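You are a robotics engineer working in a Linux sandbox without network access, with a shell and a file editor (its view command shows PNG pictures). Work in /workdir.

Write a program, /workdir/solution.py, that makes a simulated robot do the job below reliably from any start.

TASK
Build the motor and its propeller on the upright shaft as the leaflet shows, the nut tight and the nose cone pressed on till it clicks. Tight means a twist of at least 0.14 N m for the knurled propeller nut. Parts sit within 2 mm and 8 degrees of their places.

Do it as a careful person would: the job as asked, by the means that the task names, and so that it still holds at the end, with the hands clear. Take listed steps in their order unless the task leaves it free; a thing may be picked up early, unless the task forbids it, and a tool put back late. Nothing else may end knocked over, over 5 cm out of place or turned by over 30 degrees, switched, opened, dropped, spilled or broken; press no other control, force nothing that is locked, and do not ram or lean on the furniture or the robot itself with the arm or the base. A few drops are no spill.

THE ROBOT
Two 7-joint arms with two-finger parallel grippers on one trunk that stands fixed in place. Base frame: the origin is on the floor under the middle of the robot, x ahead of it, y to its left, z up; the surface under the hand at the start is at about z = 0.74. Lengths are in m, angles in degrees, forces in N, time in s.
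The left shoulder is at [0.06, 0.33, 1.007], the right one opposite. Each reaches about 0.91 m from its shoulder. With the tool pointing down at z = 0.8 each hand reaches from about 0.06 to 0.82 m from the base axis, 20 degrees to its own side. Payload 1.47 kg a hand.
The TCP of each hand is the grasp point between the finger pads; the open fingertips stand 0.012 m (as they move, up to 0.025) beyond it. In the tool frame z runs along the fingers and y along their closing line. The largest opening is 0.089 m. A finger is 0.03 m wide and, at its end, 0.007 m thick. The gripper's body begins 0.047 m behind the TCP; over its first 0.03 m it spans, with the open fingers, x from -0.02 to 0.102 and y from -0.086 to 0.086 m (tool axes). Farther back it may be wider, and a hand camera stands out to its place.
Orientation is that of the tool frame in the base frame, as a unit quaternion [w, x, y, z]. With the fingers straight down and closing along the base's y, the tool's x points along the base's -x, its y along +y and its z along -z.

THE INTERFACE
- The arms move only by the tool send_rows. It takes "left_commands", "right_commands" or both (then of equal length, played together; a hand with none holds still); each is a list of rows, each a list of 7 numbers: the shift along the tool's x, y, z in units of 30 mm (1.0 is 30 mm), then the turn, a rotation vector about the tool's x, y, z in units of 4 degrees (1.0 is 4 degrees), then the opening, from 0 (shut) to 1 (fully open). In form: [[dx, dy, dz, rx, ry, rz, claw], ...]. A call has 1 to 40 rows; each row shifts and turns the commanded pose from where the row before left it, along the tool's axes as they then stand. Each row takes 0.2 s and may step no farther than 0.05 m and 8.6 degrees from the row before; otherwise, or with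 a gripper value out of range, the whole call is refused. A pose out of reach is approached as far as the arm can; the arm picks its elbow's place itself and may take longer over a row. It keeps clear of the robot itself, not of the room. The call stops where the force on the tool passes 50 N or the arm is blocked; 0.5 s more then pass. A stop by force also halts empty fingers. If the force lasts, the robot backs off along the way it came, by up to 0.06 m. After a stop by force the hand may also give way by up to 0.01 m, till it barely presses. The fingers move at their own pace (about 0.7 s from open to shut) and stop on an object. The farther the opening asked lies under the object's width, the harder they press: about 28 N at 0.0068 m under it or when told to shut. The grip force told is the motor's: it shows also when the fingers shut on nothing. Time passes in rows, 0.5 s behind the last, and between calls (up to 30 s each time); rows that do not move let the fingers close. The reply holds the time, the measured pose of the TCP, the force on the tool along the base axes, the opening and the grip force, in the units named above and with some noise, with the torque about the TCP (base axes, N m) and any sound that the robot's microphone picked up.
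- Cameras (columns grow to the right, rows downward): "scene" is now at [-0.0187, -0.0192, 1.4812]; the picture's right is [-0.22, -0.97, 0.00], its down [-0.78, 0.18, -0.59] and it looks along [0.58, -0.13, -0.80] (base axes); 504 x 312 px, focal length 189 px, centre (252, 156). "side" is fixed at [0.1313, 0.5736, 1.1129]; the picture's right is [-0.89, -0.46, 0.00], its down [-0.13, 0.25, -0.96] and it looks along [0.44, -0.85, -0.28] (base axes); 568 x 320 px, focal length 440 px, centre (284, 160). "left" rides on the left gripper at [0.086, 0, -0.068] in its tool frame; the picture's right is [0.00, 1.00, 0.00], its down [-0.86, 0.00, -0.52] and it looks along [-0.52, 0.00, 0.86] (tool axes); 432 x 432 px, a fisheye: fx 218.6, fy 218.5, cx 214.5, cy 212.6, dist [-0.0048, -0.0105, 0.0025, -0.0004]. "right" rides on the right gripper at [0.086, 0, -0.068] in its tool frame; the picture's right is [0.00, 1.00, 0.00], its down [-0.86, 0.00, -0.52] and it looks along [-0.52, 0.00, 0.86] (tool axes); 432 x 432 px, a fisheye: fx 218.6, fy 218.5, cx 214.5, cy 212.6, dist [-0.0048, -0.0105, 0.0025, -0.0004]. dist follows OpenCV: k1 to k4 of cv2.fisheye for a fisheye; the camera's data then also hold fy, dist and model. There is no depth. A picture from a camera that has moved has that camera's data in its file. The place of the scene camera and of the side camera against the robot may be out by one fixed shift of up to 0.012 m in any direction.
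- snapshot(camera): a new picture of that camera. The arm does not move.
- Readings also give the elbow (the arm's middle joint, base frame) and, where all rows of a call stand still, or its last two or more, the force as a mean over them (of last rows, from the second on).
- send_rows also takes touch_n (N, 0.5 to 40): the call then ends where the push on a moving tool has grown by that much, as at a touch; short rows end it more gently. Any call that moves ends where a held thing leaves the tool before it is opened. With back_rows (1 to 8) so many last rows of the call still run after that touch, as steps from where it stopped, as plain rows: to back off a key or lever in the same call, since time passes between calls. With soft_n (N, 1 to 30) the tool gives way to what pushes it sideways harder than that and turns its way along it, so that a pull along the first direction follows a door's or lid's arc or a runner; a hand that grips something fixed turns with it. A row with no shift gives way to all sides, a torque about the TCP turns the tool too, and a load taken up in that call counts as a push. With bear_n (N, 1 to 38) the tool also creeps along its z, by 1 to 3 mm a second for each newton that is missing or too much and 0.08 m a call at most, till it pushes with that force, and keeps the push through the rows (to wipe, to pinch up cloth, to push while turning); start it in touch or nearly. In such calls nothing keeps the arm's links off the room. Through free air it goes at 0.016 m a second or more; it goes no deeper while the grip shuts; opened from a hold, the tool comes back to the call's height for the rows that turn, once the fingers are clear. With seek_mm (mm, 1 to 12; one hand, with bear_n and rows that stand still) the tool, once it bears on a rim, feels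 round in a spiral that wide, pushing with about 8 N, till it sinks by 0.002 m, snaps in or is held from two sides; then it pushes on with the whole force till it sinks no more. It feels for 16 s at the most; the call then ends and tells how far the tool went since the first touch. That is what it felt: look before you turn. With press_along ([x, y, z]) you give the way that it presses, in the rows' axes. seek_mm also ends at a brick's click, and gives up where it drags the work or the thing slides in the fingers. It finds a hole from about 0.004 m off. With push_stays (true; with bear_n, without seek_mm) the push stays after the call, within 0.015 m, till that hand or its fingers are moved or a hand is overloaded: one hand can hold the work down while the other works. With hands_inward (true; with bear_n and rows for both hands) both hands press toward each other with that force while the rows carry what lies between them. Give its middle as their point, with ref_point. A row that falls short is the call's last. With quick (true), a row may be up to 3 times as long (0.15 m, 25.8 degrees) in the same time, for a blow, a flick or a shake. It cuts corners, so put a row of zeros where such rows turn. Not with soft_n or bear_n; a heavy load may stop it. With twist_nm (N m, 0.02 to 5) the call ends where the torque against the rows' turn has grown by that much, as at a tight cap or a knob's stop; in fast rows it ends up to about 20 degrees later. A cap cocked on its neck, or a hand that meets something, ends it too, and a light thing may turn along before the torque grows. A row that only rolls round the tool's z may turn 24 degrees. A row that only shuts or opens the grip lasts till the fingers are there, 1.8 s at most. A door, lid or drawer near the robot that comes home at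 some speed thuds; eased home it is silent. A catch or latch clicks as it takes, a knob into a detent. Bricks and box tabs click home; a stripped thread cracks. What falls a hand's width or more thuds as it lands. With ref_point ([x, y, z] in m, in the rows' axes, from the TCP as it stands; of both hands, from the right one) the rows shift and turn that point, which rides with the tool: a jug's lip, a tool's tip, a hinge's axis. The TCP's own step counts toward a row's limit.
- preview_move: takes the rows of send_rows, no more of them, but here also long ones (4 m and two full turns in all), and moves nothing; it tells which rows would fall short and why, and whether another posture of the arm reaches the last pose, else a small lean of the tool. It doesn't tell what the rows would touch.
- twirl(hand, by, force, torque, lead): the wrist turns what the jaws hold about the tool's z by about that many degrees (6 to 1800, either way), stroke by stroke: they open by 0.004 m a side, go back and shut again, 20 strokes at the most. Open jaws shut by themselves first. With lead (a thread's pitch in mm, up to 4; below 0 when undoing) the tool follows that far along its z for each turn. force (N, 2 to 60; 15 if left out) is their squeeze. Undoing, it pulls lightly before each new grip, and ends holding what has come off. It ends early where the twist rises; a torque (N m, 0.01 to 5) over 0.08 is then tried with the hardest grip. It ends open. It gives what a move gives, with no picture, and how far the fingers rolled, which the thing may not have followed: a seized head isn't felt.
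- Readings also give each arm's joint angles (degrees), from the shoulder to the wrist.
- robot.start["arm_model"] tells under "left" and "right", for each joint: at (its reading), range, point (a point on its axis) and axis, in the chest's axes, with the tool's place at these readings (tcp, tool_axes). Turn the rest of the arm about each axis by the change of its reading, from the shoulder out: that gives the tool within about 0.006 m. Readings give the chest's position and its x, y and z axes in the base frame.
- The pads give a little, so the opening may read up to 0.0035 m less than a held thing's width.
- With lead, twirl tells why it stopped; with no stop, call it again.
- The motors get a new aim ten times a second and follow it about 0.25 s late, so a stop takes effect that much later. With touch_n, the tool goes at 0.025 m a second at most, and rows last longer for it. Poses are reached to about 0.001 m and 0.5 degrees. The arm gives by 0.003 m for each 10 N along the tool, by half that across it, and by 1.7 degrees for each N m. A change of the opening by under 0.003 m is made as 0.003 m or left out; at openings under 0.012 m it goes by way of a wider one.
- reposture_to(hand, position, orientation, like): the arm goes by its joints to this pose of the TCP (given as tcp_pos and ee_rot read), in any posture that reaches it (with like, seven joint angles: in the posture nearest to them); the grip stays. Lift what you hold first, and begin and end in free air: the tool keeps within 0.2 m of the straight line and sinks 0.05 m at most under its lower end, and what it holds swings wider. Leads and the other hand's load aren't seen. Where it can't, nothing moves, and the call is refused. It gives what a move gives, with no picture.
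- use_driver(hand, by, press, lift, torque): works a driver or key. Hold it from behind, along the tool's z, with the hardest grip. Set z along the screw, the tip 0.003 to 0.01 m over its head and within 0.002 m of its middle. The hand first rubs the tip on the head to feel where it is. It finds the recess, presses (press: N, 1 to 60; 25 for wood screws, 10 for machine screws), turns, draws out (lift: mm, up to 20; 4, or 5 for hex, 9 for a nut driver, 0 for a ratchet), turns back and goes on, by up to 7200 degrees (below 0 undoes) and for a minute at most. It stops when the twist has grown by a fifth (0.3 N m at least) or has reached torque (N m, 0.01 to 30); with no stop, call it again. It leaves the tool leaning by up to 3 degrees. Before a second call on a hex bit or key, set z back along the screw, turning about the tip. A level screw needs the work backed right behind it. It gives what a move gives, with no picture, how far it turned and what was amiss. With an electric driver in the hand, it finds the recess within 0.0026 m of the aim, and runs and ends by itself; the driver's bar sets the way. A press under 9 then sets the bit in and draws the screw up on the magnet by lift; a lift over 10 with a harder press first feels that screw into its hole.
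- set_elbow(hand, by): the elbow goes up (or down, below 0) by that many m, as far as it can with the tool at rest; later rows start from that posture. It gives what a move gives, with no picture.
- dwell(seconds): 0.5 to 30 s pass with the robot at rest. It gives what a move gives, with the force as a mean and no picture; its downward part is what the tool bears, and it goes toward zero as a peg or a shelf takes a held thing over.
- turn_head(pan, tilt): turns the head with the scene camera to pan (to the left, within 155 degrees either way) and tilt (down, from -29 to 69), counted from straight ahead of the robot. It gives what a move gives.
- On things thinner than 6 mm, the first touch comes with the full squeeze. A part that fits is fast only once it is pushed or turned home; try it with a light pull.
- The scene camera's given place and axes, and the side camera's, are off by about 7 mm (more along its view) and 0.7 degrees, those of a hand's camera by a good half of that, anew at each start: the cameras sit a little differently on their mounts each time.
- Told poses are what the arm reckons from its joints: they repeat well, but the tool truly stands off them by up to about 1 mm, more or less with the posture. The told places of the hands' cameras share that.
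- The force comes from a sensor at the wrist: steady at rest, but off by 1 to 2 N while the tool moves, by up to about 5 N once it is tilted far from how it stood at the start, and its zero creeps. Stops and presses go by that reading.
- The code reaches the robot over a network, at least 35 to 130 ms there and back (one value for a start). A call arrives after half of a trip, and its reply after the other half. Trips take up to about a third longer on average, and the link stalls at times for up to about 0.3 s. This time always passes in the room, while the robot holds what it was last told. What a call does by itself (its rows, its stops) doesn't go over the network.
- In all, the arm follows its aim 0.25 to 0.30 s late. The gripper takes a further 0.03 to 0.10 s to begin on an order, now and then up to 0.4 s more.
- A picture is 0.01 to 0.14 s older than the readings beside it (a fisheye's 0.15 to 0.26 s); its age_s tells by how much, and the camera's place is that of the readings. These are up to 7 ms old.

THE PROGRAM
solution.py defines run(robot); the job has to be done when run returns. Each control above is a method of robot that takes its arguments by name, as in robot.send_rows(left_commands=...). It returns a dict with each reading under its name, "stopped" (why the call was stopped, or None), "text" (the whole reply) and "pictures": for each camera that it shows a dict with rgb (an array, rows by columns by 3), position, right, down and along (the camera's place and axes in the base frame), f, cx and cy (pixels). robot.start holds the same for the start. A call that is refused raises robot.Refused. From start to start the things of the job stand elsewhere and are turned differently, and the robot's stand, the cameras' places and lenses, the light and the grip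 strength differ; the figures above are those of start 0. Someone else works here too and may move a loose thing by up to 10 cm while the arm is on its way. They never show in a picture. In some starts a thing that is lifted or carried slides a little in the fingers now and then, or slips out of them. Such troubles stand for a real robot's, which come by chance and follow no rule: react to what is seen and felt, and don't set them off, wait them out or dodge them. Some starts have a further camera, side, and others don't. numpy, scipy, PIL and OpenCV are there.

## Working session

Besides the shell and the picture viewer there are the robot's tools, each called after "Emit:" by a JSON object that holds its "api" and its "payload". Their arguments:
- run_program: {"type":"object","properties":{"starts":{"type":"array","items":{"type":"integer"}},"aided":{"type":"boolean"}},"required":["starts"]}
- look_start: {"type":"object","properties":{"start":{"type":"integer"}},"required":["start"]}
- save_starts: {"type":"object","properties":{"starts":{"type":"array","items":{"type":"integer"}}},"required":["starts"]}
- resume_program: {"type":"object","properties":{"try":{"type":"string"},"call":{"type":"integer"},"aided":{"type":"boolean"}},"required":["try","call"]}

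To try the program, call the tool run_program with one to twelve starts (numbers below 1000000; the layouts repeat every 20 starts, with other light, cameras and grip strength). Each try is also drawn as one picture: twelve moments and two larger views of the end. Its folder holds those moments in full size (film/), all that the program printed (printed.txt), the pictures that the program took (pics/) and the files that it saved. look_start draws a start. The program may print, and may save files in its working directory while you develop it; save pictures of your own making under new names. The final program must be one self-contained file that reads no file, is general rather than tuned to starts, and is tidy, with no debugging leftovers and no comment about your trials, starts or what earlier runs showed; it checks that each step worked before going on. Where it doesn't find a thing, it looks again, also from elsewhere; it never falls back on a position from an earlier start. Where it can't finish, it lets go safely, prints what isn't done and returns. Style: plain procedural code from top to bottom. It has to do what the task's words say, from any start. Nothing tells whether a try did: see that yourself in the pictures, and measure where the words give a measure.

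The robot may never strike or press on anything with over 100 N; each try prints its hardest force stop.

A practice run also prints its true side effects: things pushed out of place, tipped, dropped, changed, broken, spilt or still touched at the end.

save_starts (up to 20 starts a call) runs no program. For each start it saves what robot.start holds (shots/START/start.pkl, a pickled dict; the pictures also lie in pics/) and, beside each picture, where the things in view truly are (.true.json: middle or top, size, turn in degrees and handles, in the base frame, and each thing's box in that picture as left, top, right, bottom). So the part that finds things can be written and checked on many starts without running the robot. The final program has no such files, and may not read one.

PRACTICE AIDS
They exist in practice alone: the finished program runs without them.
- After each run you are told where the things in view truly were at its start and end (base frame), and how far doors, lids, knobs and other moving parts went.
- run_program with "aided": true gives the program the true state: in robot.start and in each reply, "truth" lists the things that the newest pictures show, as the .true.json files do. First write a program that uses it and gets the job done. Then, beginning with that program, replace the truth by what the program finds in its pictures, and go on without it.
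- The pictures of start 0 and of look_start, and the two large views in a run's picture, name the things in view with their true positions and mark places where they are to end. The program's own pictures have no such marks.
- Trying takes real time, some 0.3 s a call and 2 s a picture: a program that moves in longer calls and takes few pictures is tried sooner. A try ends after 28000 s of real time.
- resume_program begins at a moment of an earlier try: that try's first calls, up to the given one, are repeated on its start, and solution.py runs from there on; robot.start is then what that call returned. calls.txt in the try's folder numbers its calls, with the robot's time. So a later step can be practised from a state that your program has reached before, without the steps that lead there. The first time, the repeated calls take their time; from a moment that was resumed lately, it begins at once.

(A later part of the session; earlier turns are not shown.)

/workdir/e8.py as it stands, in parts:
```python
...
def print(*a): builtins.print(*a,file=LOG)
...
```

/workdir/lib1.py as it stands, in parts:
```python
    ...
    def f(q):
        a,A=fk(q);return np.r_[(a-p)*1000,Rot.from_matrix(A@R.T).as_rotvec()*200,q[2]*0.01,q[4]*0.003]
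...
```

View /workdir/v/a.png

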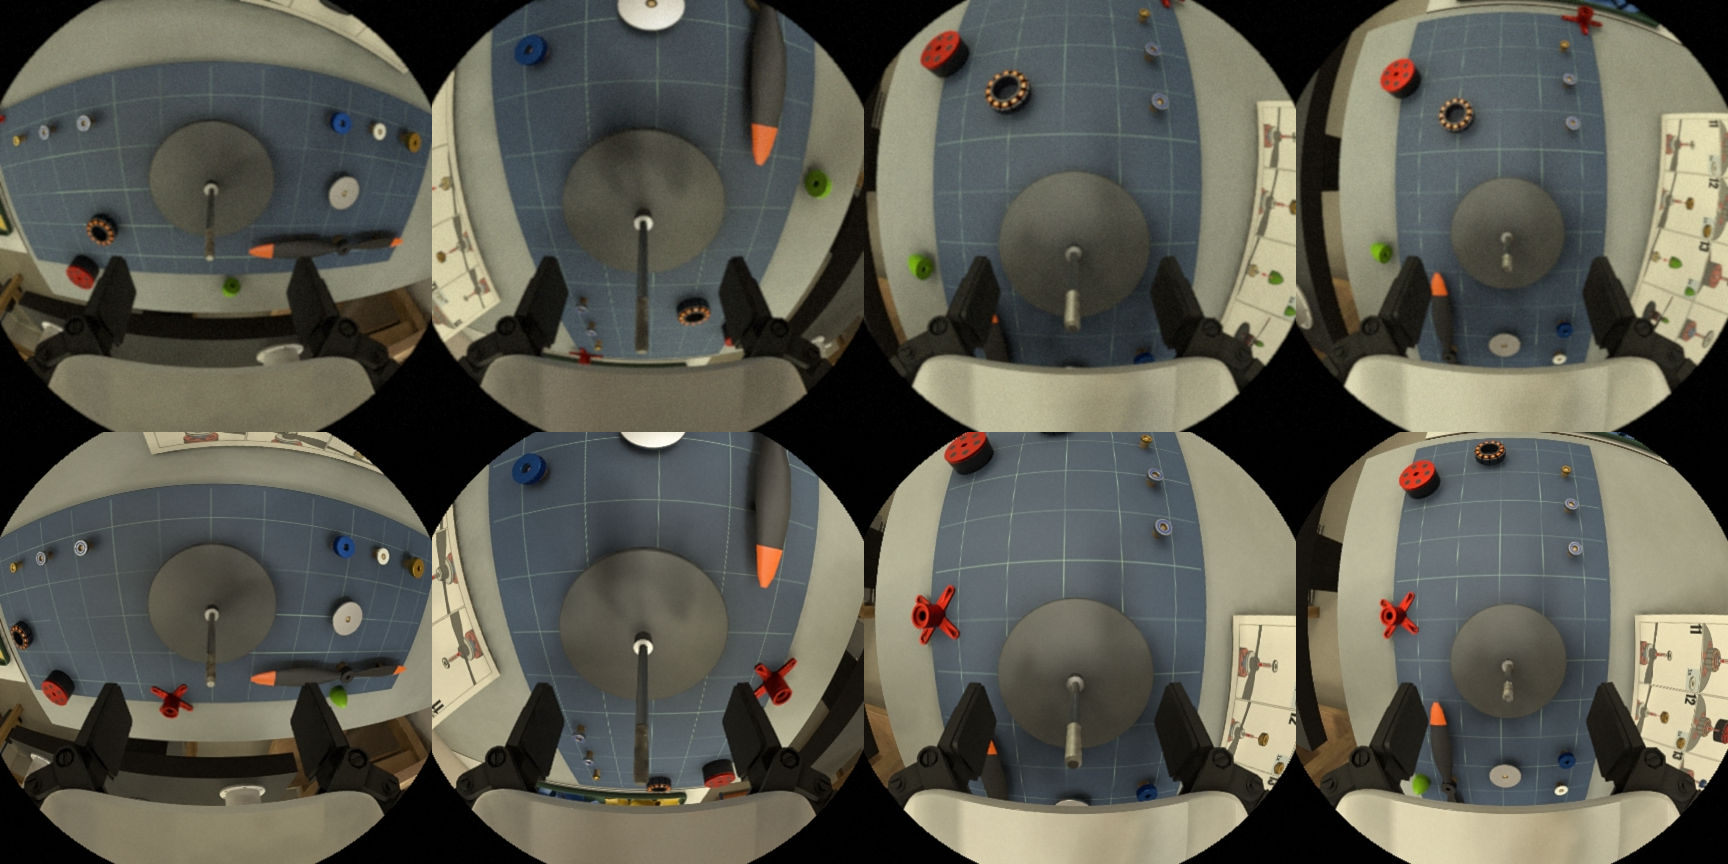

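```bash
cd /workdir && cat > p1.py <<'E'
import numpy as np, cv2, pickle, time
from scipy.spatial.transform import Rotation as Rot
from scipy.optimize import least_squares, minimize
np.set_printoptions(suppress=True,linewidth=200,precision=2)
UP=np.array([0,0,1.])
def load(p): return pickle.load(open(p,'rb'))
def save(n,im): cv2.imwrite('/workdir/v/'+n+'.png',np.ascontiguousarray(im[...,::-1]) if im.ndim==3 else im)
def grid(ims,n):
    ims=list(ims)
    while len(ims)%n: ims.append(np.zeros_like(ims[0]))
    return np.vstack([np.hstack(ims[i:i+n]) for i in range(0,len(ims),n)])
def unit(v): return v/np.linalg.norm(v,axis=-1,keepdims=True)
def mkview(d,cam='right'):
    c=d['pictures'][cam]
    return dict(rgb=c['rgb'].astype(np.float32),eye=np.array(c['position'])*1000,axes=np.array([c['right'],c['down'],c['along']]).T,lens=c,
      tcp=np.array(d['right_tcp_pos'])*1000,R=Rot.from_quat(d['right_ee_rot'],scalar_first=True).as_matrix(),w=d['right_width']*1000,truth=d.get('truth'))
def corrected(v,k):
    return dict(v,eye=v['eye']+v['axes']@k[:3],axes=v['axes']@Rot.from_rotvec(k[3:6],degrees=True).as_matrix())
def project(v,P):
    d=(P-v['eye'])@v['axes'];c=v['lens']
    r=np.hypot(d[...,0],d[...,1])+1e-9;t=np.arctan2(r,d[...,2]);k=c['dist'];t2=t*t
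    s=t*(1+t2*(k[0]+t2*(k[1]+t2*(k[2]+t2*k[3]))))/r
    return d[...,:2]*s[...,None]*[c['f'],c['fy']]+[c['cx'],c['cy']]
def sample(v,P,key='rgb'):
    uv=project(v,P).astype(np.float32)
    return cv2.remap(v[key],uv,None,cv2.INTER_CUBIC)
A=np.linspace(0,2*np.pi,72,endpoint=False);RING=np.c_[np.cos(A),np.sin(A),0*A]
OPP=np.array([[1/3,1/3,1/3],[1,-1,0],[.6,.6,-1.2]]).T
def rims(v,centre,radii,span):
    px=np.linalg.norm(centre-v['eye'])/v['lens']['f']
    pts=np.vstack([RING*r for r in radii]);n=np.vstack([RING]*len(radii));w=np.repeat(radii,len(RING))**.5;w=w/w.sum()
    def score(q,d):
        P=centre+np.c_[q[:,:2],0*q[:,0]][:,None]+pts*(1+q[:,2,None,None]/radii[0])
        g=np.linalg.norm((sample(v,P+n*d)-sample(v,P-n*d))@OPP,axis=-1)
        return np.log1p(g/10)@w
    q=np.zeros(3);step=px*.8
    a=np.arange(-span,span+1e-6,step);G=np.stack(np.meshgrid(a,a,[0]),-1).reshape(-1,3)
    q=G[score(G,px*1.2).argmax()]
    G=np.stack(np.meshgrid(*[np.arange(-2,3)]*3),-1).reshape(-1,3)
    for s in (.4,.15,.05):
        sc=score(q+G*s*px,px*.7);q=q+G[sc.argmax()]*s*px
    return centre+[q[0],q[1],0],q[2],sc.max()
LM={'motor stand':(765,[66]),'spinner backplate':(765,[21,3.3]),'blue drive hub':(771,[10.7,3.3]),'white washer':(764,[9.5,3.3]),'knurled propeller nut':(775,[12.2,3.3]),'ball bearing':(767,[8,3.3])}
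def calib(views,verbose=False):
    marks=[]
    for v in views:
        for t in v['truth']:
            if t['name'] in LM:
                p=np.r_[np.array(t['centre'][:2])*1000,LM[t['name']][0]]
                if all(np.linalg.norm(p-m[0])>5 for m in marks): marks.append((p,LM[t['name']][1],t['name']))
    obs=[];M=np.array([m[0] for m in marks])
    for i,v in enumerate(views):
        for j,(p,r,n) in enumerate(marks):
            u=project(v,p)
            if np.hypot(*(u-214))>185 or u[1]>330 or unit(v['eye']-p)[2]<0.6: continue
            c,dr,sc=rims(v,p,r,9)
            obs.append((i,j,unit(c-v['eye'])@v['axes'],dr,sc))
    I=np.array([o[0] for o in obs]);J=np.array([o[1] for o in obs]);D=np.array([o[2] for o in obs])
    def res(x):
        vs=[corrected(v,x) for v in views];P=M+np.c_[x[6:].reshape(-1,2),np.zeros(len(M))]
        return np.r_[np.array([unit(P[j]-vs[i]['eye'])@vs[i]['axes']-d for i,j,d in zip(I,J,D)]).ravel()*218,x[:3]*.02,x[3:6]*.1]
    s=least_squares(res,np.zeros(6+2*len(M)),loss='soft_l1',f_scale=.3)
    s=least_squares(res,s.x,loss='cauchy',f_scale=.2)
    e=np.linalg.norm(s.fun[:-6].reshape(-1,3),axis=1)
    if verbose:
        for j,m in enumerate(marks): print('   ',m[2][:12],s.x[6+2*j:8+2*j],'res',e[J==j],'dr',np.array([o[3] for o in obs if o[1]==j]))
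    st=[j for j,m in enumerate(marks) if m[2]=='motor stand'][0]
    return s.x[:6],s.x[6:].reshape(-1,2),st,np.median(e)
if __name__=='__main__':
    out={}
    for s in (0,3,5,6,8,9,10,12,14,16,18,19):
        views=[mkview(load(f'runs/008_start{s}/{n}.pkl')) for n in ['over']+[f'cal{i}' for i in range(1,8)]]
        k,m,st,e=calib(views,s in(0,5));out[s]=k
        print(s,k,'mean off',np.median(m,0),'stand',m[st],'med res',round(e,2))
    pickle.dump(out,open('cal008.pkl','wb'))
E
time python p1.py
```

```text
    ball bearing [-1.41  1.7 ] res [0.01 0.95 0.51 0.11 1.   0.12] dr [0.27 0.17 0.   0.13 0.09 0.12]
    ball bearing [-2.1   1.72] res [0.06 0.87 0.08] dr [0.3  0.21 0.26]
    blue drive h [1.53 0.9 ] res [0.11 1.47 0.05 0.05] dr [0.15 0.22 0.4  0.14]
    spinner back [ 0.7  -0.26] res [0.59 0.55 0.16] dr [0.   0.25 0.32]
    white washer [2.38 0.22] res [0.] dr [0.49]
    knurled prop [2.65 0.13] res [0.] dr [0.42]
    motor stand [ 0.06 -0.2 ] res [0.06 1.24 0.11 1.3  0.62 0.39 0.63 0.96] dr [-1.88 -1.21 -1.22 -0.92 -0.92 -0.92 -1.   -1.34]
0 [ 2.19 -3.1  -1.82 -0.24  0.31 -0.99] mean off [0.7  0.22] stand [ 0.06 -0.2 ] med res 0.27
3 [-0.43 -2.9  -2.72  0.43  0.72 -0.14] mean off [1.11 0.67] stand [-0.09 -0.11] med res 0.31
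    ball bearing [-2.06  0.39] res [0.36 0.14 1.87 0.36 0.23 0.11] dr [-1.87  0.38  0.7   0.35  0.23  0.3 ]
    ball bearing [-1.8   0.39] res [0.25 0.37 0.07] dr [-2.13  0.16  0.13]
    blue drive h [-3.    2.05] res [0.09 0.09 3.03 2.1 ] dr [0.08 0.27 0.05 0.14]
    spinner back [-2.12  2.87] res [0.08 0.19 0.2 ] dr [0.31 0.56 0.47]
    white washer [-3.64  3.3 ] res [0.] dr [0.51]
    knurled prop [-4.9   4.46] res [0.] dr [-0.35]
    motor stand [-1.36  1.26] res [0.18 0.02 2.05 3.05 0.15 1.14 0.46 0.41] dr [-1.9  -1.21 -1.22 -0.92 -0.92 -0.89 -1.   -1.34]
5 [0.8  2.24 2.43 1.23 0.26 0.04] mean off [-2.12  2.05] stand [-1.36  1.26] med res 0.22
6 [ 0.53 -0.13  0.78 -0.13 -0.05  0.36] mean off [-0.73 -0.61] stand [-0.33 -1.24] med res 0.9
8 [ 5.59  0.54 -1.63 -0.5   0.2   0.05] mean off [-0.03  1.73] stand [ 1.79 -1.58] med res 0.26
9 [ 0.23  4.87  7.4   0.25  0.4  -0.83] mean off [0.53 0.44] stand [0.53 0.44] med res 0.33
10 [ 3.4  -0.47  2.24  0.09  0.16 -0.56] mean off [-0.22 -0.05] stand [-0.23 -0.5 ] med res 0.21
12 [ 3.4  -2.1  -3.37 -0.15  0.29 -0.36] mean off [-1.33 -0.55] stand [-1.53 -0.66] med res 0.14
14 [-4.07 -0.62  0.36 -0.45 -0.02 -0.06] mean off [-1.38  0.64] stand [-0.1   0.37] med res 0.25
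16 [ 1.1   0.7   6.62 -0.71  0.48 -0.14] mean off [-1.25 -0.72] stand [-0.33 -0.48] med res 0.24
18 [ 1.14  3.9   6.59 -0.26 -0.11 -0.17] mean off [0.53 0.  ] stand [0.34 0.11] med res 0.22
19 [ 6.31  1.34  0.98 -0.05  0.3   0.09] mean off [0.14 0.11] stand [0.14 0.43] med res 0.36
real	0m9.437s
user	0m8.782s
sys	0m0.729s
```

```bash
cd /workdir && sed -i "s/'motor stand':(765/'motor stand':(761/; s/for s in (.4,.15,.05):/for s in (.4,.4,.15,.05):/" p1.py && python p1.py
```

```text
    ball bearing [-1.54  1.59] res [0.02 0.83 0.68 0.55 0.78 0.42] dr [0.27 0.17 0.   0.13 0.09 0.12]
    ball bearing [-2.27  1.73] res [0.16 0.7  0.17] dr [0.3  0.21 0.26]
    blue drive h [1.46 1.06] res [0.1  1.07 0.15 0.21] dr [0.15 0.22 0.4  0.14]
    spinner back [1.39 0.06] res [0.24 0.66 0.08] dr [0.   0.25 0.32]
    white washer [2.51 0.46] res [0.] dr [0.49]
    knurled prop [2.81 0.35] res [0.] dr [0.42]
    motor stand [0.07 0.31] res [0.28 1.49 0.1  0.54 1.38 0.93 0.92 0.14] dr [-1.27 -0.77 -0.88 -0.39 -0.31  0.12 -0.59 -0.91]
0 [ 1.94 -3.88 -1.61 -0.34  0.36 -1.01] mean off [1.39 0.46] stand [0.07 0.31] med res 0.35
3 [ 0.23 -3.78 -2.26  0.32  0.68 -0.26] mean off [1.05 0.99] stand [0.15 0.22] med res 0.35
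    ball bearing [-1.21 -0.43] res [0.76 0.12 0.12 0.94 2.89 1.42] dr [-2.15  0.38  0.7   0.35  0.23  0.3 ]
    ball bearing [-1.49  0.88] res [1.43 1.12 0.15] dr [-2.13  0.16  0.13]
    blue drive h [-0.7   1.27] res [0.14 0.31 0.05 0.85] dr [0.08 0.27 0.05 0.14]
    spinner back [-0.14  0.77] res [0.39 0.64 0.19] dr [0.31 0.56 0.47]
    white washer [-0.71  1.24] res [0.] dr [0.51]
    knurled prop [-1.53  1.31] res [0.] dr [-0.35]
    motor stand [-0.88  0.77] res [0.73 0.62 0.77 1.1  0.07 1.21 0.81 0.04] dr [-1.28 -0.41 -0.46  0.2   0.08  0.9   0.   -0.51]
5 [ 0.56 -2.03  0.36  0.29  0.55 -0.06] mean off [-0.88  0.88] stand [-0.88  0.77] med res 0.63
6 [-1.4  -2.25 -0.2  -0.48  0.34  0.07] mean off [ 0.21 -0.03] stand [ 0.21 -0.  ] med res 0.31
8 [ 3.11  0.93 -0.25 -0.27  0.69  0.15] mean off [-0.34  2.89] stand [-0.34  0.74] med res 0.25
9 [ 1.2   4.49  8.48  0.19  0.12 -0.28] mean off [-0.63  1.12] stand [-0.63  1.12] med res 0.31
10 [ 3.53 -1.61  3.16 -0.06  0.15 -0.64] mean off [-0.13  0.16] stand [-0.23 -0.6 ] med res 0.15
12 [ 3.5  -2.35 -3.18 -0.2   0.27 -0.33] mean off [-1.16 -0.55] stand [-0.91 -0.68] med res 0.15
14 [-4.34 -0.67 -0.2  -0.35  0.03 -0.49] mean off [-1.85  1.69] stand [0.2  0.32] med res 0.25
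16 [ 1.15 -0.21  6.37 -0.78  0.47 -0.2 ] mean off [-1.33 -0.32] stand [-0.33 -0.43] med res 0.35
18 [ 0.85  3.3   6.01 -0.28  0.01 -0.6 ] mean off [0.36 0.14] stand [0.36 0.14] med res 0.22
19 [ 5.78  0.09  2.61 -0.24  0.37  0.28] mean off [-0.33  0.37] stand [-0.33  0.7 ] med res 0.46
```

```bash
cd /workdir && cat > an4.py <<'E'
from p1 import *
K=load('cal008.pkl')
ims=[]
for s in (0,5):
  for n in ['over']+[f'cal{i}' for i in range(1,8)]:
    v=corrected(mkview(load(f'runs/008_start{s}/{n}.pkl')),K[s])
    st=[np.array(t['centre'])*1000 for t in v['truth'] if t['name']=='motor stand'][0]
    a=np.linspace(0,2*np.pi,400)[None];r=np.arange(58,76,.1)[:,None]
    P=np.stack([st[0]+r*np.cos(a),st[1]+r*np.sin(a),761+0*r*a],-1)
    im=np.clip(sample(v,P)*2,0,255).astype(np.uint8);im[80,::8]=255,0,0
    ims.append(im)
save('a',grid(ims,4))
E
python an4.py
```

```text
(no output)
```

View /workdir/v/a.png

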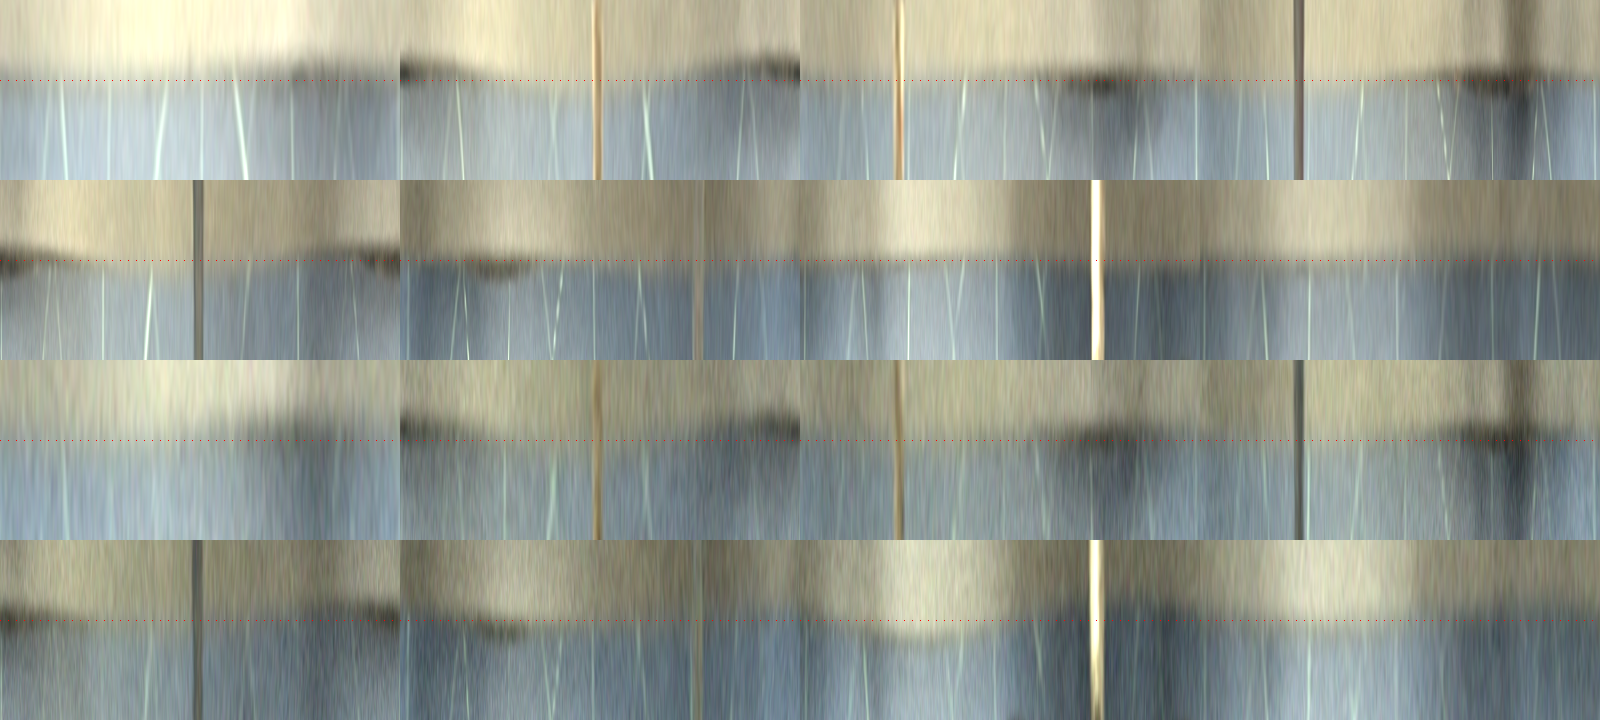

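```bash
cd /workdir && cat > an5.py <<'E'
from p1 import *
import glob,os
K=load('cal008.pkl');OUT={};ALL={}
for s in (0,3,5,6,8,9,10,12,14,16,18,19):
    names=['over']+[f'cal{i}' for i in range(1,8)]+[os.path.basename(f)[:-4] for f in sorted(glob.glob(f'runs/008_start{s}/*0[ACLE].pkl'))]
    views=[mkview(load(f'runs/008_start{s}/{n}.pkl')) for n in names]
    obs=[]
    for i,v0 in enumerate(views):
        v=corrected(v0,K[s])
        for t in v['truth']:
            if t['name'] in LM and 'stand' not in t['name'] and t['foot_top_z'][0]==0.761 and t['yaw']==-90:
                p=np.r_[np.array(t['centre'][:2])*1000,LM[t['name']][0]];u=project(v,p)
                if np.hypot(*(u-214))>190 or u[1]>330 or (u[1]>240 and abs(u[0]-214)>35) or unit(v['eye']-p)[2]<0.7 or (names[i][-1] in 'LE' and u[1]>200): continue
                c,dr,sc=rims(v,p,LM[t['name']][1],4)
                obs.append((i,p,unit(c-v['eye'])@v['axes'],t['name'],dr))
    I=np.array([o[0] for o in obs]);P=np.array([o[1] for o in obs]);D=np.array([o[2] for o in obs])
    E=np.array([v['eye'] for v in views])[I];AX=np.array([v['axes'] for v in views])[I]
    def res(x):
        e=E+AX@x[:3];a=AX@Rot.from_rotvec(x[3:6],degrees=True).as_matrix()
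        return ((np.einsum('ni,nij->nj',unit(P+x[6:9]-e),a)-D)*218).ravel()
    r=least_squares(res,np.r_[K[s],0,0,0],loss='soft_l1',f_scale=.3);e=r.fun.reshape(-1,3)
    print(s,len(obs),r.x,'diff',r.x[:6]-K[s],'res',np.percentile(np.linalg.norm(e,axis=1),[50,90]))
    OUT[s]=r.x;ALL[s]=(obs,e,names)
    if s==5:
        for i,n in enumerate(names[:20]):
            if (I==i).any(): print('   ',n,*e[I==i][:,:2])
pickle.dump(OUT,open('caltrue.pkl','wb'));pickle.dump(ALL,open('calobs.pkl','wb'))
E
time python an5.py
```

```text
0 47 [ 2.97 -1.89 -4.62 -0.2   0.07 -0.46 -0.05 -0.06  3.69] diff [ 1.03  1.99 -3.01  0.14 -0.29  0.55] res [0.39 0.65]
3 45 [ 2.02 -2.92 -3.84  0.35  0.18  0.18  0.17  0.25  0.54] diff [ 1.79  0.87 -1.57  0.03 -0.5   0.44] res [0.3  0.59]
5 47 [ 1.17  0.62 -3.86  0.5   0.48  0.02 -0.29 -0.02  4.13] diff [ 0.6   2.65 -4.22  0.21 -0.08  0.08] res [0.5 1. ]
    over [ 0.11 -0.89] [ 0.02 -1.02] [ 0.06 -0.1 ] [-0.01  0.22]
    cal1 [-0.29 -0.02] [ 0.22 -0.32] [ 0.02 -0.42] [-0.25 -0.43]
    cal2 [-0.48 -0.09] [0.02 0.16]
    cal4 [-0.    0.46] [0.17 0.58]
    cal6 [0.26 1.03] [0.43 0.81]
    cal7 [0.12 0.2 ] [ 0.15 -0.02]
    b10A [-0.44 -0.08] [-0.43 -0.03]
    b10C [-0.3  -0.44] [-0.41 -0.52]
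    b10E [0.5  0.27]
    b10L [0.32 0.1 ]
    b20A [-0.19 -0.22]
    b20C [ 0.13 -0.56]
6 46 [-0.2   0.53 -1.76 -0.06  0.04  0.3   0.18 -0.17  1.65] diff [ 1.2   2.79 -1.56  0.41 -0.3   0.23] res [0.44 0.75]
8 45 [ 4.98  1.32 -4.41 -0.41  0.36  0.27  0.61  0.14  0.67] diff [ 1.87  0.39 -4.16 -0.14 -0.33  0.12] res [0.3  0.65]
9 43 [ 1.14  6.72  7.35  0.53  0.08  0.47 -0.05  0.38  2.11] diff [-0.07  2.23 -1.13  0.34 -0.04  0.74] res [0.31 0.72]
10 37 [ 3.6  -0.62  1.78  0.14  0.06 -0.23 -0.64 -0.25  0.71] diff [ 0.07  0.99 -1.38  0.2  -0.09  0.41] res [0.32 0.78]
12 47 [ 3.39 -0.75 -6.41 -0.06  0.36 -0.21 -0.71 -0.75  2.8 ] diff [-0.11  1.61 -3.22  0.14  0.09  0.11] res [0.39 0.87]
14 42 [-2.66  0.7  -1.38 -0.26 -0.31  0.41  0.31  0.09  1.24] diff [ 1.68  1.37 -1.18  0.09 -0.33  0.91] res [0.34 1.04]
16 40 [ 0.85  1.81  5.84 -0.33  0.55  0.17 -0.46 -0.22  0.41] diff [-0.31  2.02 -0.54  0.45  0.08  0.37] res [0.44 0.75]
18 40 [ 1.78  4.83  4.43 -0.19 -0.18  0.07  0.42 -0.08  2.53] diff [ 0.93  1.54 -1.58  0.08 -0.19  0.67] res [0.27 0.61]
19 37 [ 5.97  0.67  2.22 -0.17  0.33  0.19  0.17  0.82  0.53] diff [ 0.19  0.58 -0.39  0.08 -0.04 -0.09] res [0.39 0.75]
real	0m11.558s
user	0m10.024s
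sys	0m1.138s
```

```bash
cd /workdir && cat > an6.py <<'E'
from p1 import *
ALL=load('calobs.pkl')
rows=[];byv={}
for s,(obs,e,names) in ALL.items():
    for o,r in zip(obs,e):
        rows.append((o[3],o[2],r,o[4]));byv.setdefault((names[o[0]],o[3][:9]),[]).append(np.r_[r[:2],o[2][:2]])
for k,a in byv.items():
    a=np.array(a)
    if len(a)>7: print(k,len(a),'mean',np.median(a,0),'sd',a[:,:2].std(0))
for n in LM:
    a=[r[3] for r in rows if r[0]==n]
    if a: print(n,np.median(a),np.std(a))
E
python an6.py
```

```text
('over', 'ball bear') 24 mean [ 0.14 -0.42  0.26 -0.59] sd [0.25 0.37]
('over', 'spinner b') 8 mean [ 0.07 -0.09  0.08  0.12] sd [0.39 0.27]
('cal1', 'ball bear') 16 mean [-0.15 -0.07 -0.55 -0.38] sd [0.15 0.13]
('cal1', 'blue driv') 12 mean [ 0.03  0.19  0.54 -0.39] sd [0.35 0.24]
('cal1', 'spinner b') 12 mean [-0.2   0.08  0.56 -0.1 ] sd [0.37 0.22]
('cal1', 'white was') 8 mean [-0.14  0.09  0.67 -0.34] sd [0.14 0.28]
('cal2', 'blue driv') 12 mean [-0.19 -0.11 -0.36 -0.64] sd [0.27 0.12]
('cal4', 'ball bear') 8 mean [-0.03  0.23 -0.68 -0.32] sd [0.14 0.26]
('cal4', 'blue driv') 8 mean [-0.09 -0.14  0.67 -0.32] sd [0.17 0.3 ]
('cal6', 'ball bear') 23 mean [-0.11 -0.24  0.33 -0.52] sd [0.2  0.37]
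('cal7', 'ball bear') 24 mean [ 0.26  0.01  0.26 -0.5 ] sd [0.26 0.14]
('b10A', 'ball bear') 24 mean [-0.29 -0.01 -0.   -0.48] sd [0.23 0.19]
('b10C', 'ball bear') 24 mean [-0.04 -0.31 -0.   -0.04] sd [0.25 0.25]
('b10E', 'ball bear') 12 mean [ 0.2   0.05  0.24 -0.56] sd [0.21 0.19]
('b10L', 'ball bear') 12 mean [-0.02  0.12  0.01 -0.19] sd [0.19 0.2 ]
('b20A', 'ball bear') 12 mean [-0.15  0.05 -0.01 -0.39] sd [0.39 0.27]
('b20C', 'ball bear') 12 mean [-0.04 -0.19 -0.02  0.15] sd [0.49 0.29]
('hub0A', 'blue driv') 12 mean [-0.04  0.34 -0.01 -0.39] sd [0.2  0.22]
('hub0A', 'spinner b') 12 mean [-0.04  0.36 -0.28 -0.18] sd [0.19 0.21]
('hub0A', 'white was') 12 mean [ 0.06  0.37  0.06 -0.17] sd [0.19 0.22]
('hub0A', 'knurled p') 12 mean [-0.02  0.41  0.14  0.07] sd [0.22 0.23]
('hub0C', 'blue driv') 12 mean [-0.01  0.07 -0.02  0.15] sd [0.28 0.39]
('hub0C', 'white was') 12 mean [ 0.18 -0.21  0.08  0.43] sd [0.26 0.32]
('mount0A', 'ball bear') 9 mean [-0.06 -0.01  0.32 -0.32] sd [0.44 0.26]
('mount0E', 'ball bear') 11 mean [ 0.31  0.02  0.24 -0.56] sd [0.27 0.13]
('nut0A', 'knurled p') 10 mean [-0.05  0.3  -0.02 -0.39] sd [0.34 0.24]
('nut0C', 'knurled p') 10 mean [ 0.01  0.01 -0.02  0.16] sd [0.53 0.42]
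('plate0A', 'spinner b') 12 mean [-0.04  0.21 -0.01 -0.38] sd [0.14 0.25]
('plate0A', 'white was') 12 mean [ 0.04  0.25  0.31 -0.36] sd [0.11 0.26]
('plate0A', 'knurled p') 12 mean [ 0.02  0.32  0.4  -0.15] sd [0.15 0.29]
('plate0C', 'spinner b') 12 mean [-0.09 -0.22 -0.02  0.14] sd [0.39 0.22]
('prop0A', 'white was') 12 mean [-0.11  0.34  0.53 -0.29] sd [0.15 0.21]
('prop0A', 'knurled p') 12 mean [ 0.    0.42  0.55 -0.09] sd [0.09 0.26]
('stator0A', 'ball bear') 9 mean [-0.05 -0.21  0.27 -0.01] sd [0.43 0.23]
('stator0E', 'ball bear') 10 mean [ 0.17  0.01  0.24 -0.57] sd [0.16 0.11]
('washer0A', 'white was') 10 mean [-0.02  0.11 -0.01 -0.38] sd [0.24 0.29]
('washer0A', 'knurled p') 10 mean [-0.05  0.14  0.09 -0.18] sd [0.2  0.35]
('washer0C', 'white was') 10 mean [ 0.28 -0.21 -0.02  0.14] sd [0.21 0.46]
spinner backplate 0.060696992477084946 0.19499572529096035
blue drive hub 0.19586895650794525 0.11618580887916558
white washer 0.3282078822640001 0.14855446080786697
knurled propeller nut 0.3550575052834036 0.126016150449136
ball bearing 0.17971987149423058 0.7275807369330051
```

```bash
cd /workdir && cat > an7.py <<'E'
from p1 import *
import glob,os
K=load('caltrue.pkl');rng=np.random.default_rng(0)
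TOP={'ball bearing':[('bearing',4,7.3)],'cross mount':[('red',5,9)],'copper stator':[('coil',15,19)],'brass spacer':[('brass',4,5.3)],'motor bell':[('red',6,10),('red',22,23.5)],'blue drive hub':[('blue',5,9.5)],
'spinner backplate':[('plate',6,19)],'black propeller':[('prop',5,9.5)],'white washer':[('white',4.5,8.5)],'knurled propeller nut':[('brass',5,11)],'green nose cone':[('green',0,8)],'motor stand':[('disc',40,62)]}
DATA={}
for s in K:
    names=['over']+[os.path.basename(f)[:-4] for f in sorted(glob.glob(f'runs/008_start{s}/*0[AC].pkl'))]
    bs=[]
    for n in names:
        v=corrected(mkview(load(f'runs/008_start{s}/{n}.pkl')),K[s]);v['eye']=v['eye']-K[s][6:9]
        if n=='over': B=[np.array(t['centre'])*1000 for t in v['truth'] if 'board' in t['name']][0]
        def get(P):
            u=project(v,P);ok=(np.hypot(*(u-214).T)<190)&(u[:,1]<330)&((u[:,1]<240)|(abs(u[:,0]-214)<45))
            return sample(v,P[None])[0][ok]
        b=get(np.c_[B[:2]+rng.uniform(-1,1,(600,2))*[130,325],np.full(600,749)]);m=np.median(b,0);bs.append(m)
        ref=bs[0]
        DATA.setdefault('board',[]).append(b[:60]/ref)
        DATA.setdefault('table',[]).append(get(np.c_[B[0]+rng.choice([-1,1],50)*rng.uniform(145,170,50),B[1]+rng.uniform(-330,330,50),np.full(50,740)])/ref)
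        for t in v['truth']:
            if t['tilt']>5 if 'tilt' in t else True: continue
            for cl,a,bb in TOP.get(t['name'],[]):
                c=np.array(t['centre'])*1000
                if cl!='green': c[2]=t['foot_top_z'][1]*1000 if cl!='disc' else 761
                if cl!='disc' and c[2]>782: continue
                DATA.setdefault(cl,[]).append(get(c+RING[::4]*rng.uniform(a,bb,(18,1)))/ref)
            if t['name']=='motor bell' and t['centre'][2]<.78:
                c=np.array(t['centre'])*1000;u=v['eye']-c
                if unit(u)[2]<.85:
                    u[2]=0;DATA.setdefault('wall',[]).append(get(c+unit(unit(u)+RING[::4]*.5)*25-3*UP)/ref)
    bs=np.array(bs);print(s,bs[0],'range',bs.min(0),bs.max(0),'b/r',np.percentile(bs[:,2]/bs[:,0],[0,50,100]))
DATA={k:np.vstack(a) for k,a in DATA.items()};pickle.dump(DATA,open('colours.pkl','wb'))
im=np.full((800,1600,3),255,np.uint8)
for i,(k,a) in enumerate(DATA.items()):
    L=np.log(np.maximum(a,0)+.1);f=np.c_[L.mean(1),L[:,0]-L[:,1],(L[:,0]+L[:,1])/2-L[:,2]]
    print(k,len(a),np.median(a,0),'f',*np.percentile(f,[10,50,90],axis=0).T)
    col=dict(board=(90,120,200),table=(190,170,130),disc=(120,120,120),red=(255,0,0),coil=(230,110,0),brass=(200,180,0),blue=(0,0,255),plate=(255,0,255),prop=(0,0,0),white=(0,220,220),green=(0,180,0),bearing=(130,0,160),wall=(90,50,0))[k]
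    for q in f[rng.permutation(len(f))[:900]]:
        cv2.circle(im,(int(300+q[1]*220),int(600-q[2]*220)),1,col,-1)
        cv2.circle(im,(int(1250+q[0]*250),int(600-q[2]*220)),1,col,-1)
save('a',im)
E
python an7.py
```

```text
0 [90.48 96.66 96.99] range [74.   81.27 85.21] [101.42 108.9  112.89] b/r [1.06 1.12 1.18]
3 [86.85 94.8  96.17] range [61.63 63.66 70.39] [ 99.77 111.33 119.48] b/r [0.93 1.23 1.31]
5 [76.   86.06 87.89] range [43.45 48.4  48.95] [ 87.14  98.76 106.32] b/r [1.04 1.17 1.26]
6 [ 94.87 106.68 111.38] range [48.42 49.98 51.57] [ 98.3  110.43 117.21] b/r [1.05 1.18 1.28]
8 [82.9  90.5  91.15] range [61.   67.22 67.53] [ 99.34 108.91 109.13] b/r [0.99 1.1  1.19]
9 [86.26 93.56 92.36] range [77.81 65.65 65.67] [101.7  113.34 115.58] b/r [0.82 1.13 1.19]
10 [ 99.83 109.19 111.88] range [ 85.7   95.45 100.92] [116.9  127.94 130.74] b/r [1.03 1.14 1.22]
12 [108.68 115.19 108.69] range [82.78 66.75 65.66] [125.04 133.42 133.9 ] b/r [0.79 1.07 1.14]
14 [84.17 93.66 98.04] range [59.67 53.88 57.17] [102.36 112.66 119.85] b/r [0.96 1.17 1.25]
16 [86.09 94.91 99.6 ] range [74.66 82.45 86.43] [ 96.26 106.16 110.14] b/r [1.11 1.15 1.24]
18 [77.05 79.3  80.8 ] range [61.07 66.18 68.04] [79.52 82.73 85.85] b/r [0.96 1.07 1.16]
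19 [81.81 86.36 87.13] range [68.64 69.36 68.43] [101.65 105.49 107.11] b/r [1.   1.06 1.15]
board 16980 [0.98 0.99 1.  ] f [-0.35  0.09  0.25] [-0.05 -0.01  0.1 ] [-0.08 -0.02  0.19]
table 4153 [1.78 1.6  1.33] f [0.32 0.51 0.64] [0.08 0.1  0.12] [0.17 0.23 0.27]
bearing 3111 [1.32 1.2  1.28] f [-1.18  0.31  0.73] [0.02 0.07 0.8 ] [-0.12  0.03  0.75]
red 3870 [2.47 0.7  0.47] f [-0.79  0.06  0.47] [0.7  1.19 1.55] [0.5  0.93 1.28]
coil 1027 [1.42 0.88 0.51] f [-1.   -0.03  0.47] [0.29 0.47 0.75] [0.38 0.69 1.21]
brass 3271 [1.92 1.43 0.62] f [-0.25  0.27  0.75] [0.14 0.29 0.39] [0.45 0.94 1.28]
wall 1295 [0.2  0.18 0.17] f [-1.46 -1.27 -1.12] [-0.01  0.07  0.23] [0.01 0.09 0.19]
blue 612 [0.47 0.91 1.6 ] f [-0.53 -0.01  0.28] [-0.61 -0.55 -0.47] [-0.84 -0.76 -0.69]
plate 820 [2.57 2.34 2.28] f [0.38 0.91 1.05] [0.06 0.1  0.15] [0.05 0.11 0.23]
prop 1039 [0.91 0.81 0.68] f [-0.5  -0.11  0.08] [0.09 0.12 0.14] [0.15 0.2  0.23]
white 1418 [2.6  2.33 2.01] f [0.61 0.87 0.98] [0.09 0.11 0.15] [0.15 0.21 0.3 ]
disc 1753 [1.15 1.03 0.88] f [-0.22  0.11  0.28] [0.07 0.1  0.13] [0.14 0.2  0.23]
green 1125 [1.17 1.52 0.16] f [-0.4  -0.22  0.05] [-0.27 -0.24 -0.21] [1.42 1.68 1.96]
```

View /workdir/v/a.png

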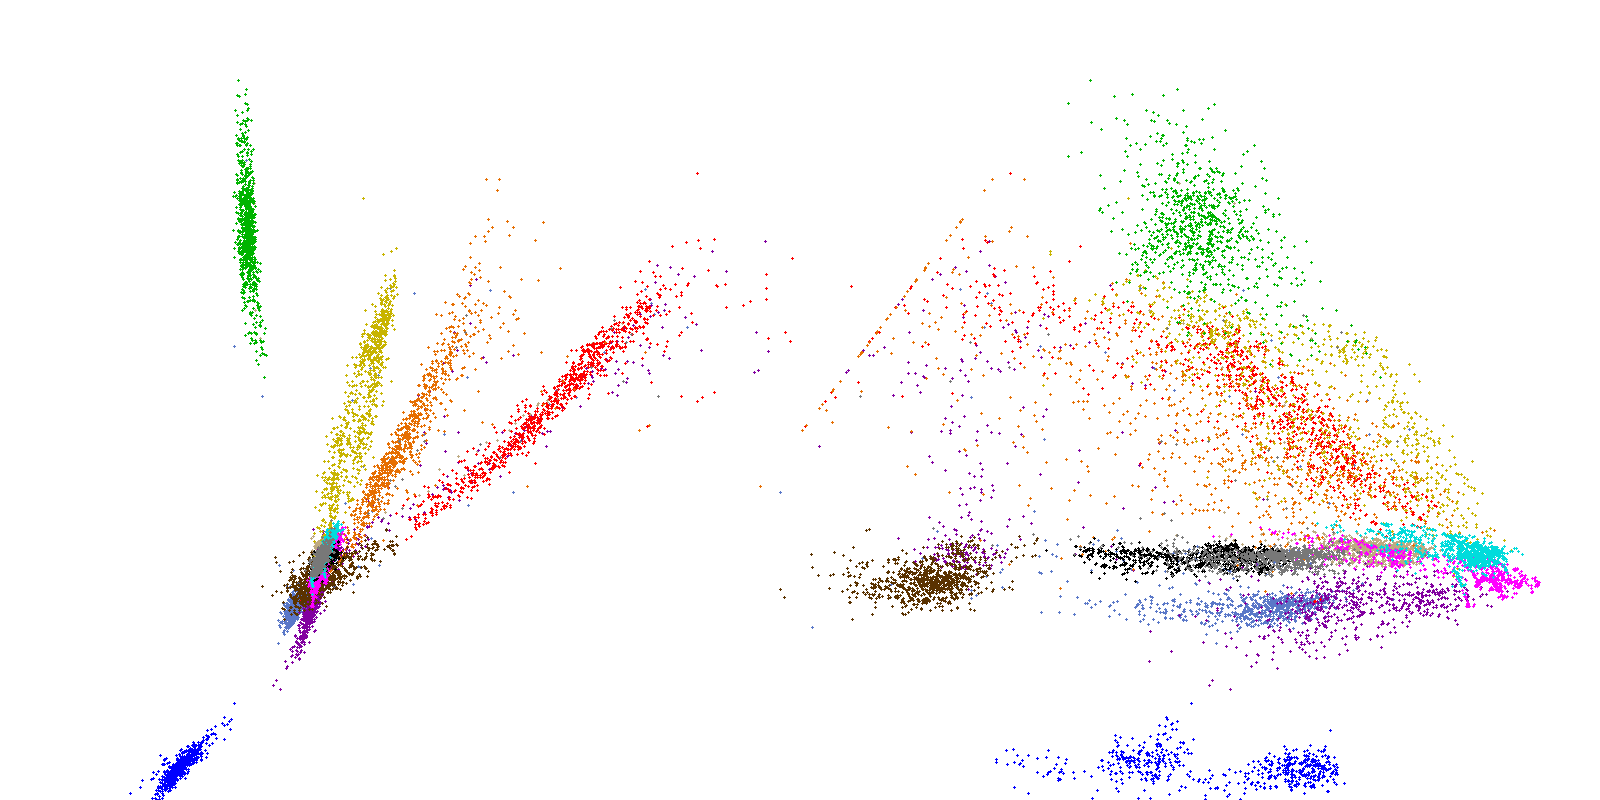

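```bash
cd /workdir && cat >> p1.py <<'E'
def window(v,centre,half,n):
    z=unit(centre-v['eye']);x=unit(np.cross(v['axes'][:,1],z));y=np.cross(z,x)
    a=(np.arange(n)-(n-1)/2)*2*half/n
    return centre+a[None,:,None]*x+a[:,None,None]*y
def tr(v,name): return [t for t in v['truth'] if t['name']==name]
E
cat > an8.py <<'E'
from p1 import *
import glob
K=load('caltrue.pkl');best={}
for s in (0,3,6,8,10,12,14,16):
    for f in glob.glob(f'runs/008_start{s}/*.pkl'):
        v=corrected(mkview(load(f)),K[s])
        for t in v['truth']:
            c=np.array(t['centre'])*1000;u=project(v,c)
            if c[2]>775 or np.hypot(*(u-214))>185 or u[1]>235: continue
            d=v['eye']-c
            best.setdefault(t['name'],{}).setdefault(s,[]).append((np.linalg.norm(d)*(0.3+unit(d)[2])**2,f,c))
ims=[]
for n,h in (('cross mount',42),('copper stator',30),('motor bell',36),('green nose cone',26),('knurled propeller nut',22)):
    L=sorted([(min(b,key=lambda x:x[0]),s) for s,b in best[n].items()],key=lambda x:x[0][0])[:7]
    for (q,f,c),s in L:
        v=corrected(mkview(load(f)),K[s]);ims.append((255*np.clip(sample(v,window(v,c,h,220))/255,0,1)**.7).astype(np.uint8))
    while len(ims)%7: ims.append(ims[0]*0)
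save('a',grid(ims,7))
E
python an8.py; grep -h twirl runs/008_start{16,9,0}/log.txt | grep -v " T " | sed -E 's/J \[[^]]*\]//' | cut -c1-420; python -c "
import pickle;d=pickle.load(open('shots/0/start.pkl','rb'));print(d['arm_model']['right']['range'])"
```

```text
256 twirl    [ 589.6 -250.5  876.9] e [-0.4 -0.5 -2.1] [   0.6   -0.  -119.8] F [0.4, 0.0, -0.5] [0.0, 0.06, -0.01] w 0.0368 0.1  fingers rolled: 1140.0 | strokes: 7
257 twirl    [ 590.4 -250.9  874.9] e [ 0.4 -0.9 -4.1] [   0.2    1.  -119.8] F [0.0, 0.2, 0.1] [-0.02, 0.02, -0.02] w 0.0364 0.0  fingers rolled: 900.0 | strokes: 6
258 twirl    [ 590.3 -250.9  874.6] e [ 0.3 -0.9 -4.4] [  0.2  -0.4 121.9] F [0.1, -0.1, -0.2] [0.02, 0.03, -0.03] w 0.0356 0.1  fingers rolled: 96.0 | strokes: 3 | stopped: the twist at the wrist rose to the torque asked for
293 twirl    [ 490.6 -248.6  874.3] e [ 0.6  1.4 -4.7] [  -0.3   -0.7 -129.5] F [0.3, 0.2, 0.0] [-0.02, 0.04, -0.01] w 0.0368 0.1  fingers rolled: 1130.0 | strokes: 7
294 twirl    [ 490.  -249.2  871.9] e [ 0.   0.8 -7.1] [ -0.5   0.7 118.1] F [0.5, 0.1, -0.3] [-0.03, 0.06, 0.0] w 0.036 0.1  fingers rolled: 1015.0 | strokes: 8 | stopped: the twist at the wrist rose to the torque asked for
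259 twirl    [ 490.  -149.   875.9] e [ 0.   1.  -3.1] [   0.1   -0.1 -140.4] F [0.2, 0.4, -0.1] [-0.06, 0.04, 0.02] w 0.0352 0.1  fingers rolled: 1120.0 | strokes: 7
260 twirl    [ 489.8 -149.2  874.2] e [-0.2  0.8 -4.8] [ -0.2   0.2 131.1] F [0.2, 0.7, -0.3] [-0.1, 0.05, 0.03] w 0.0352 0.1  fingers rolled: 1041.0 | strokes: 8 | stopped: the twist at the wrist rose to the torque asked for
[[-175.0, 175.0], [-116.0, 118.0], [-175.0, 175.0], [-3.0, 181.0], [-175.0, 175.0], [-95.0, 178.0], [-175.0, 175.0]]
```

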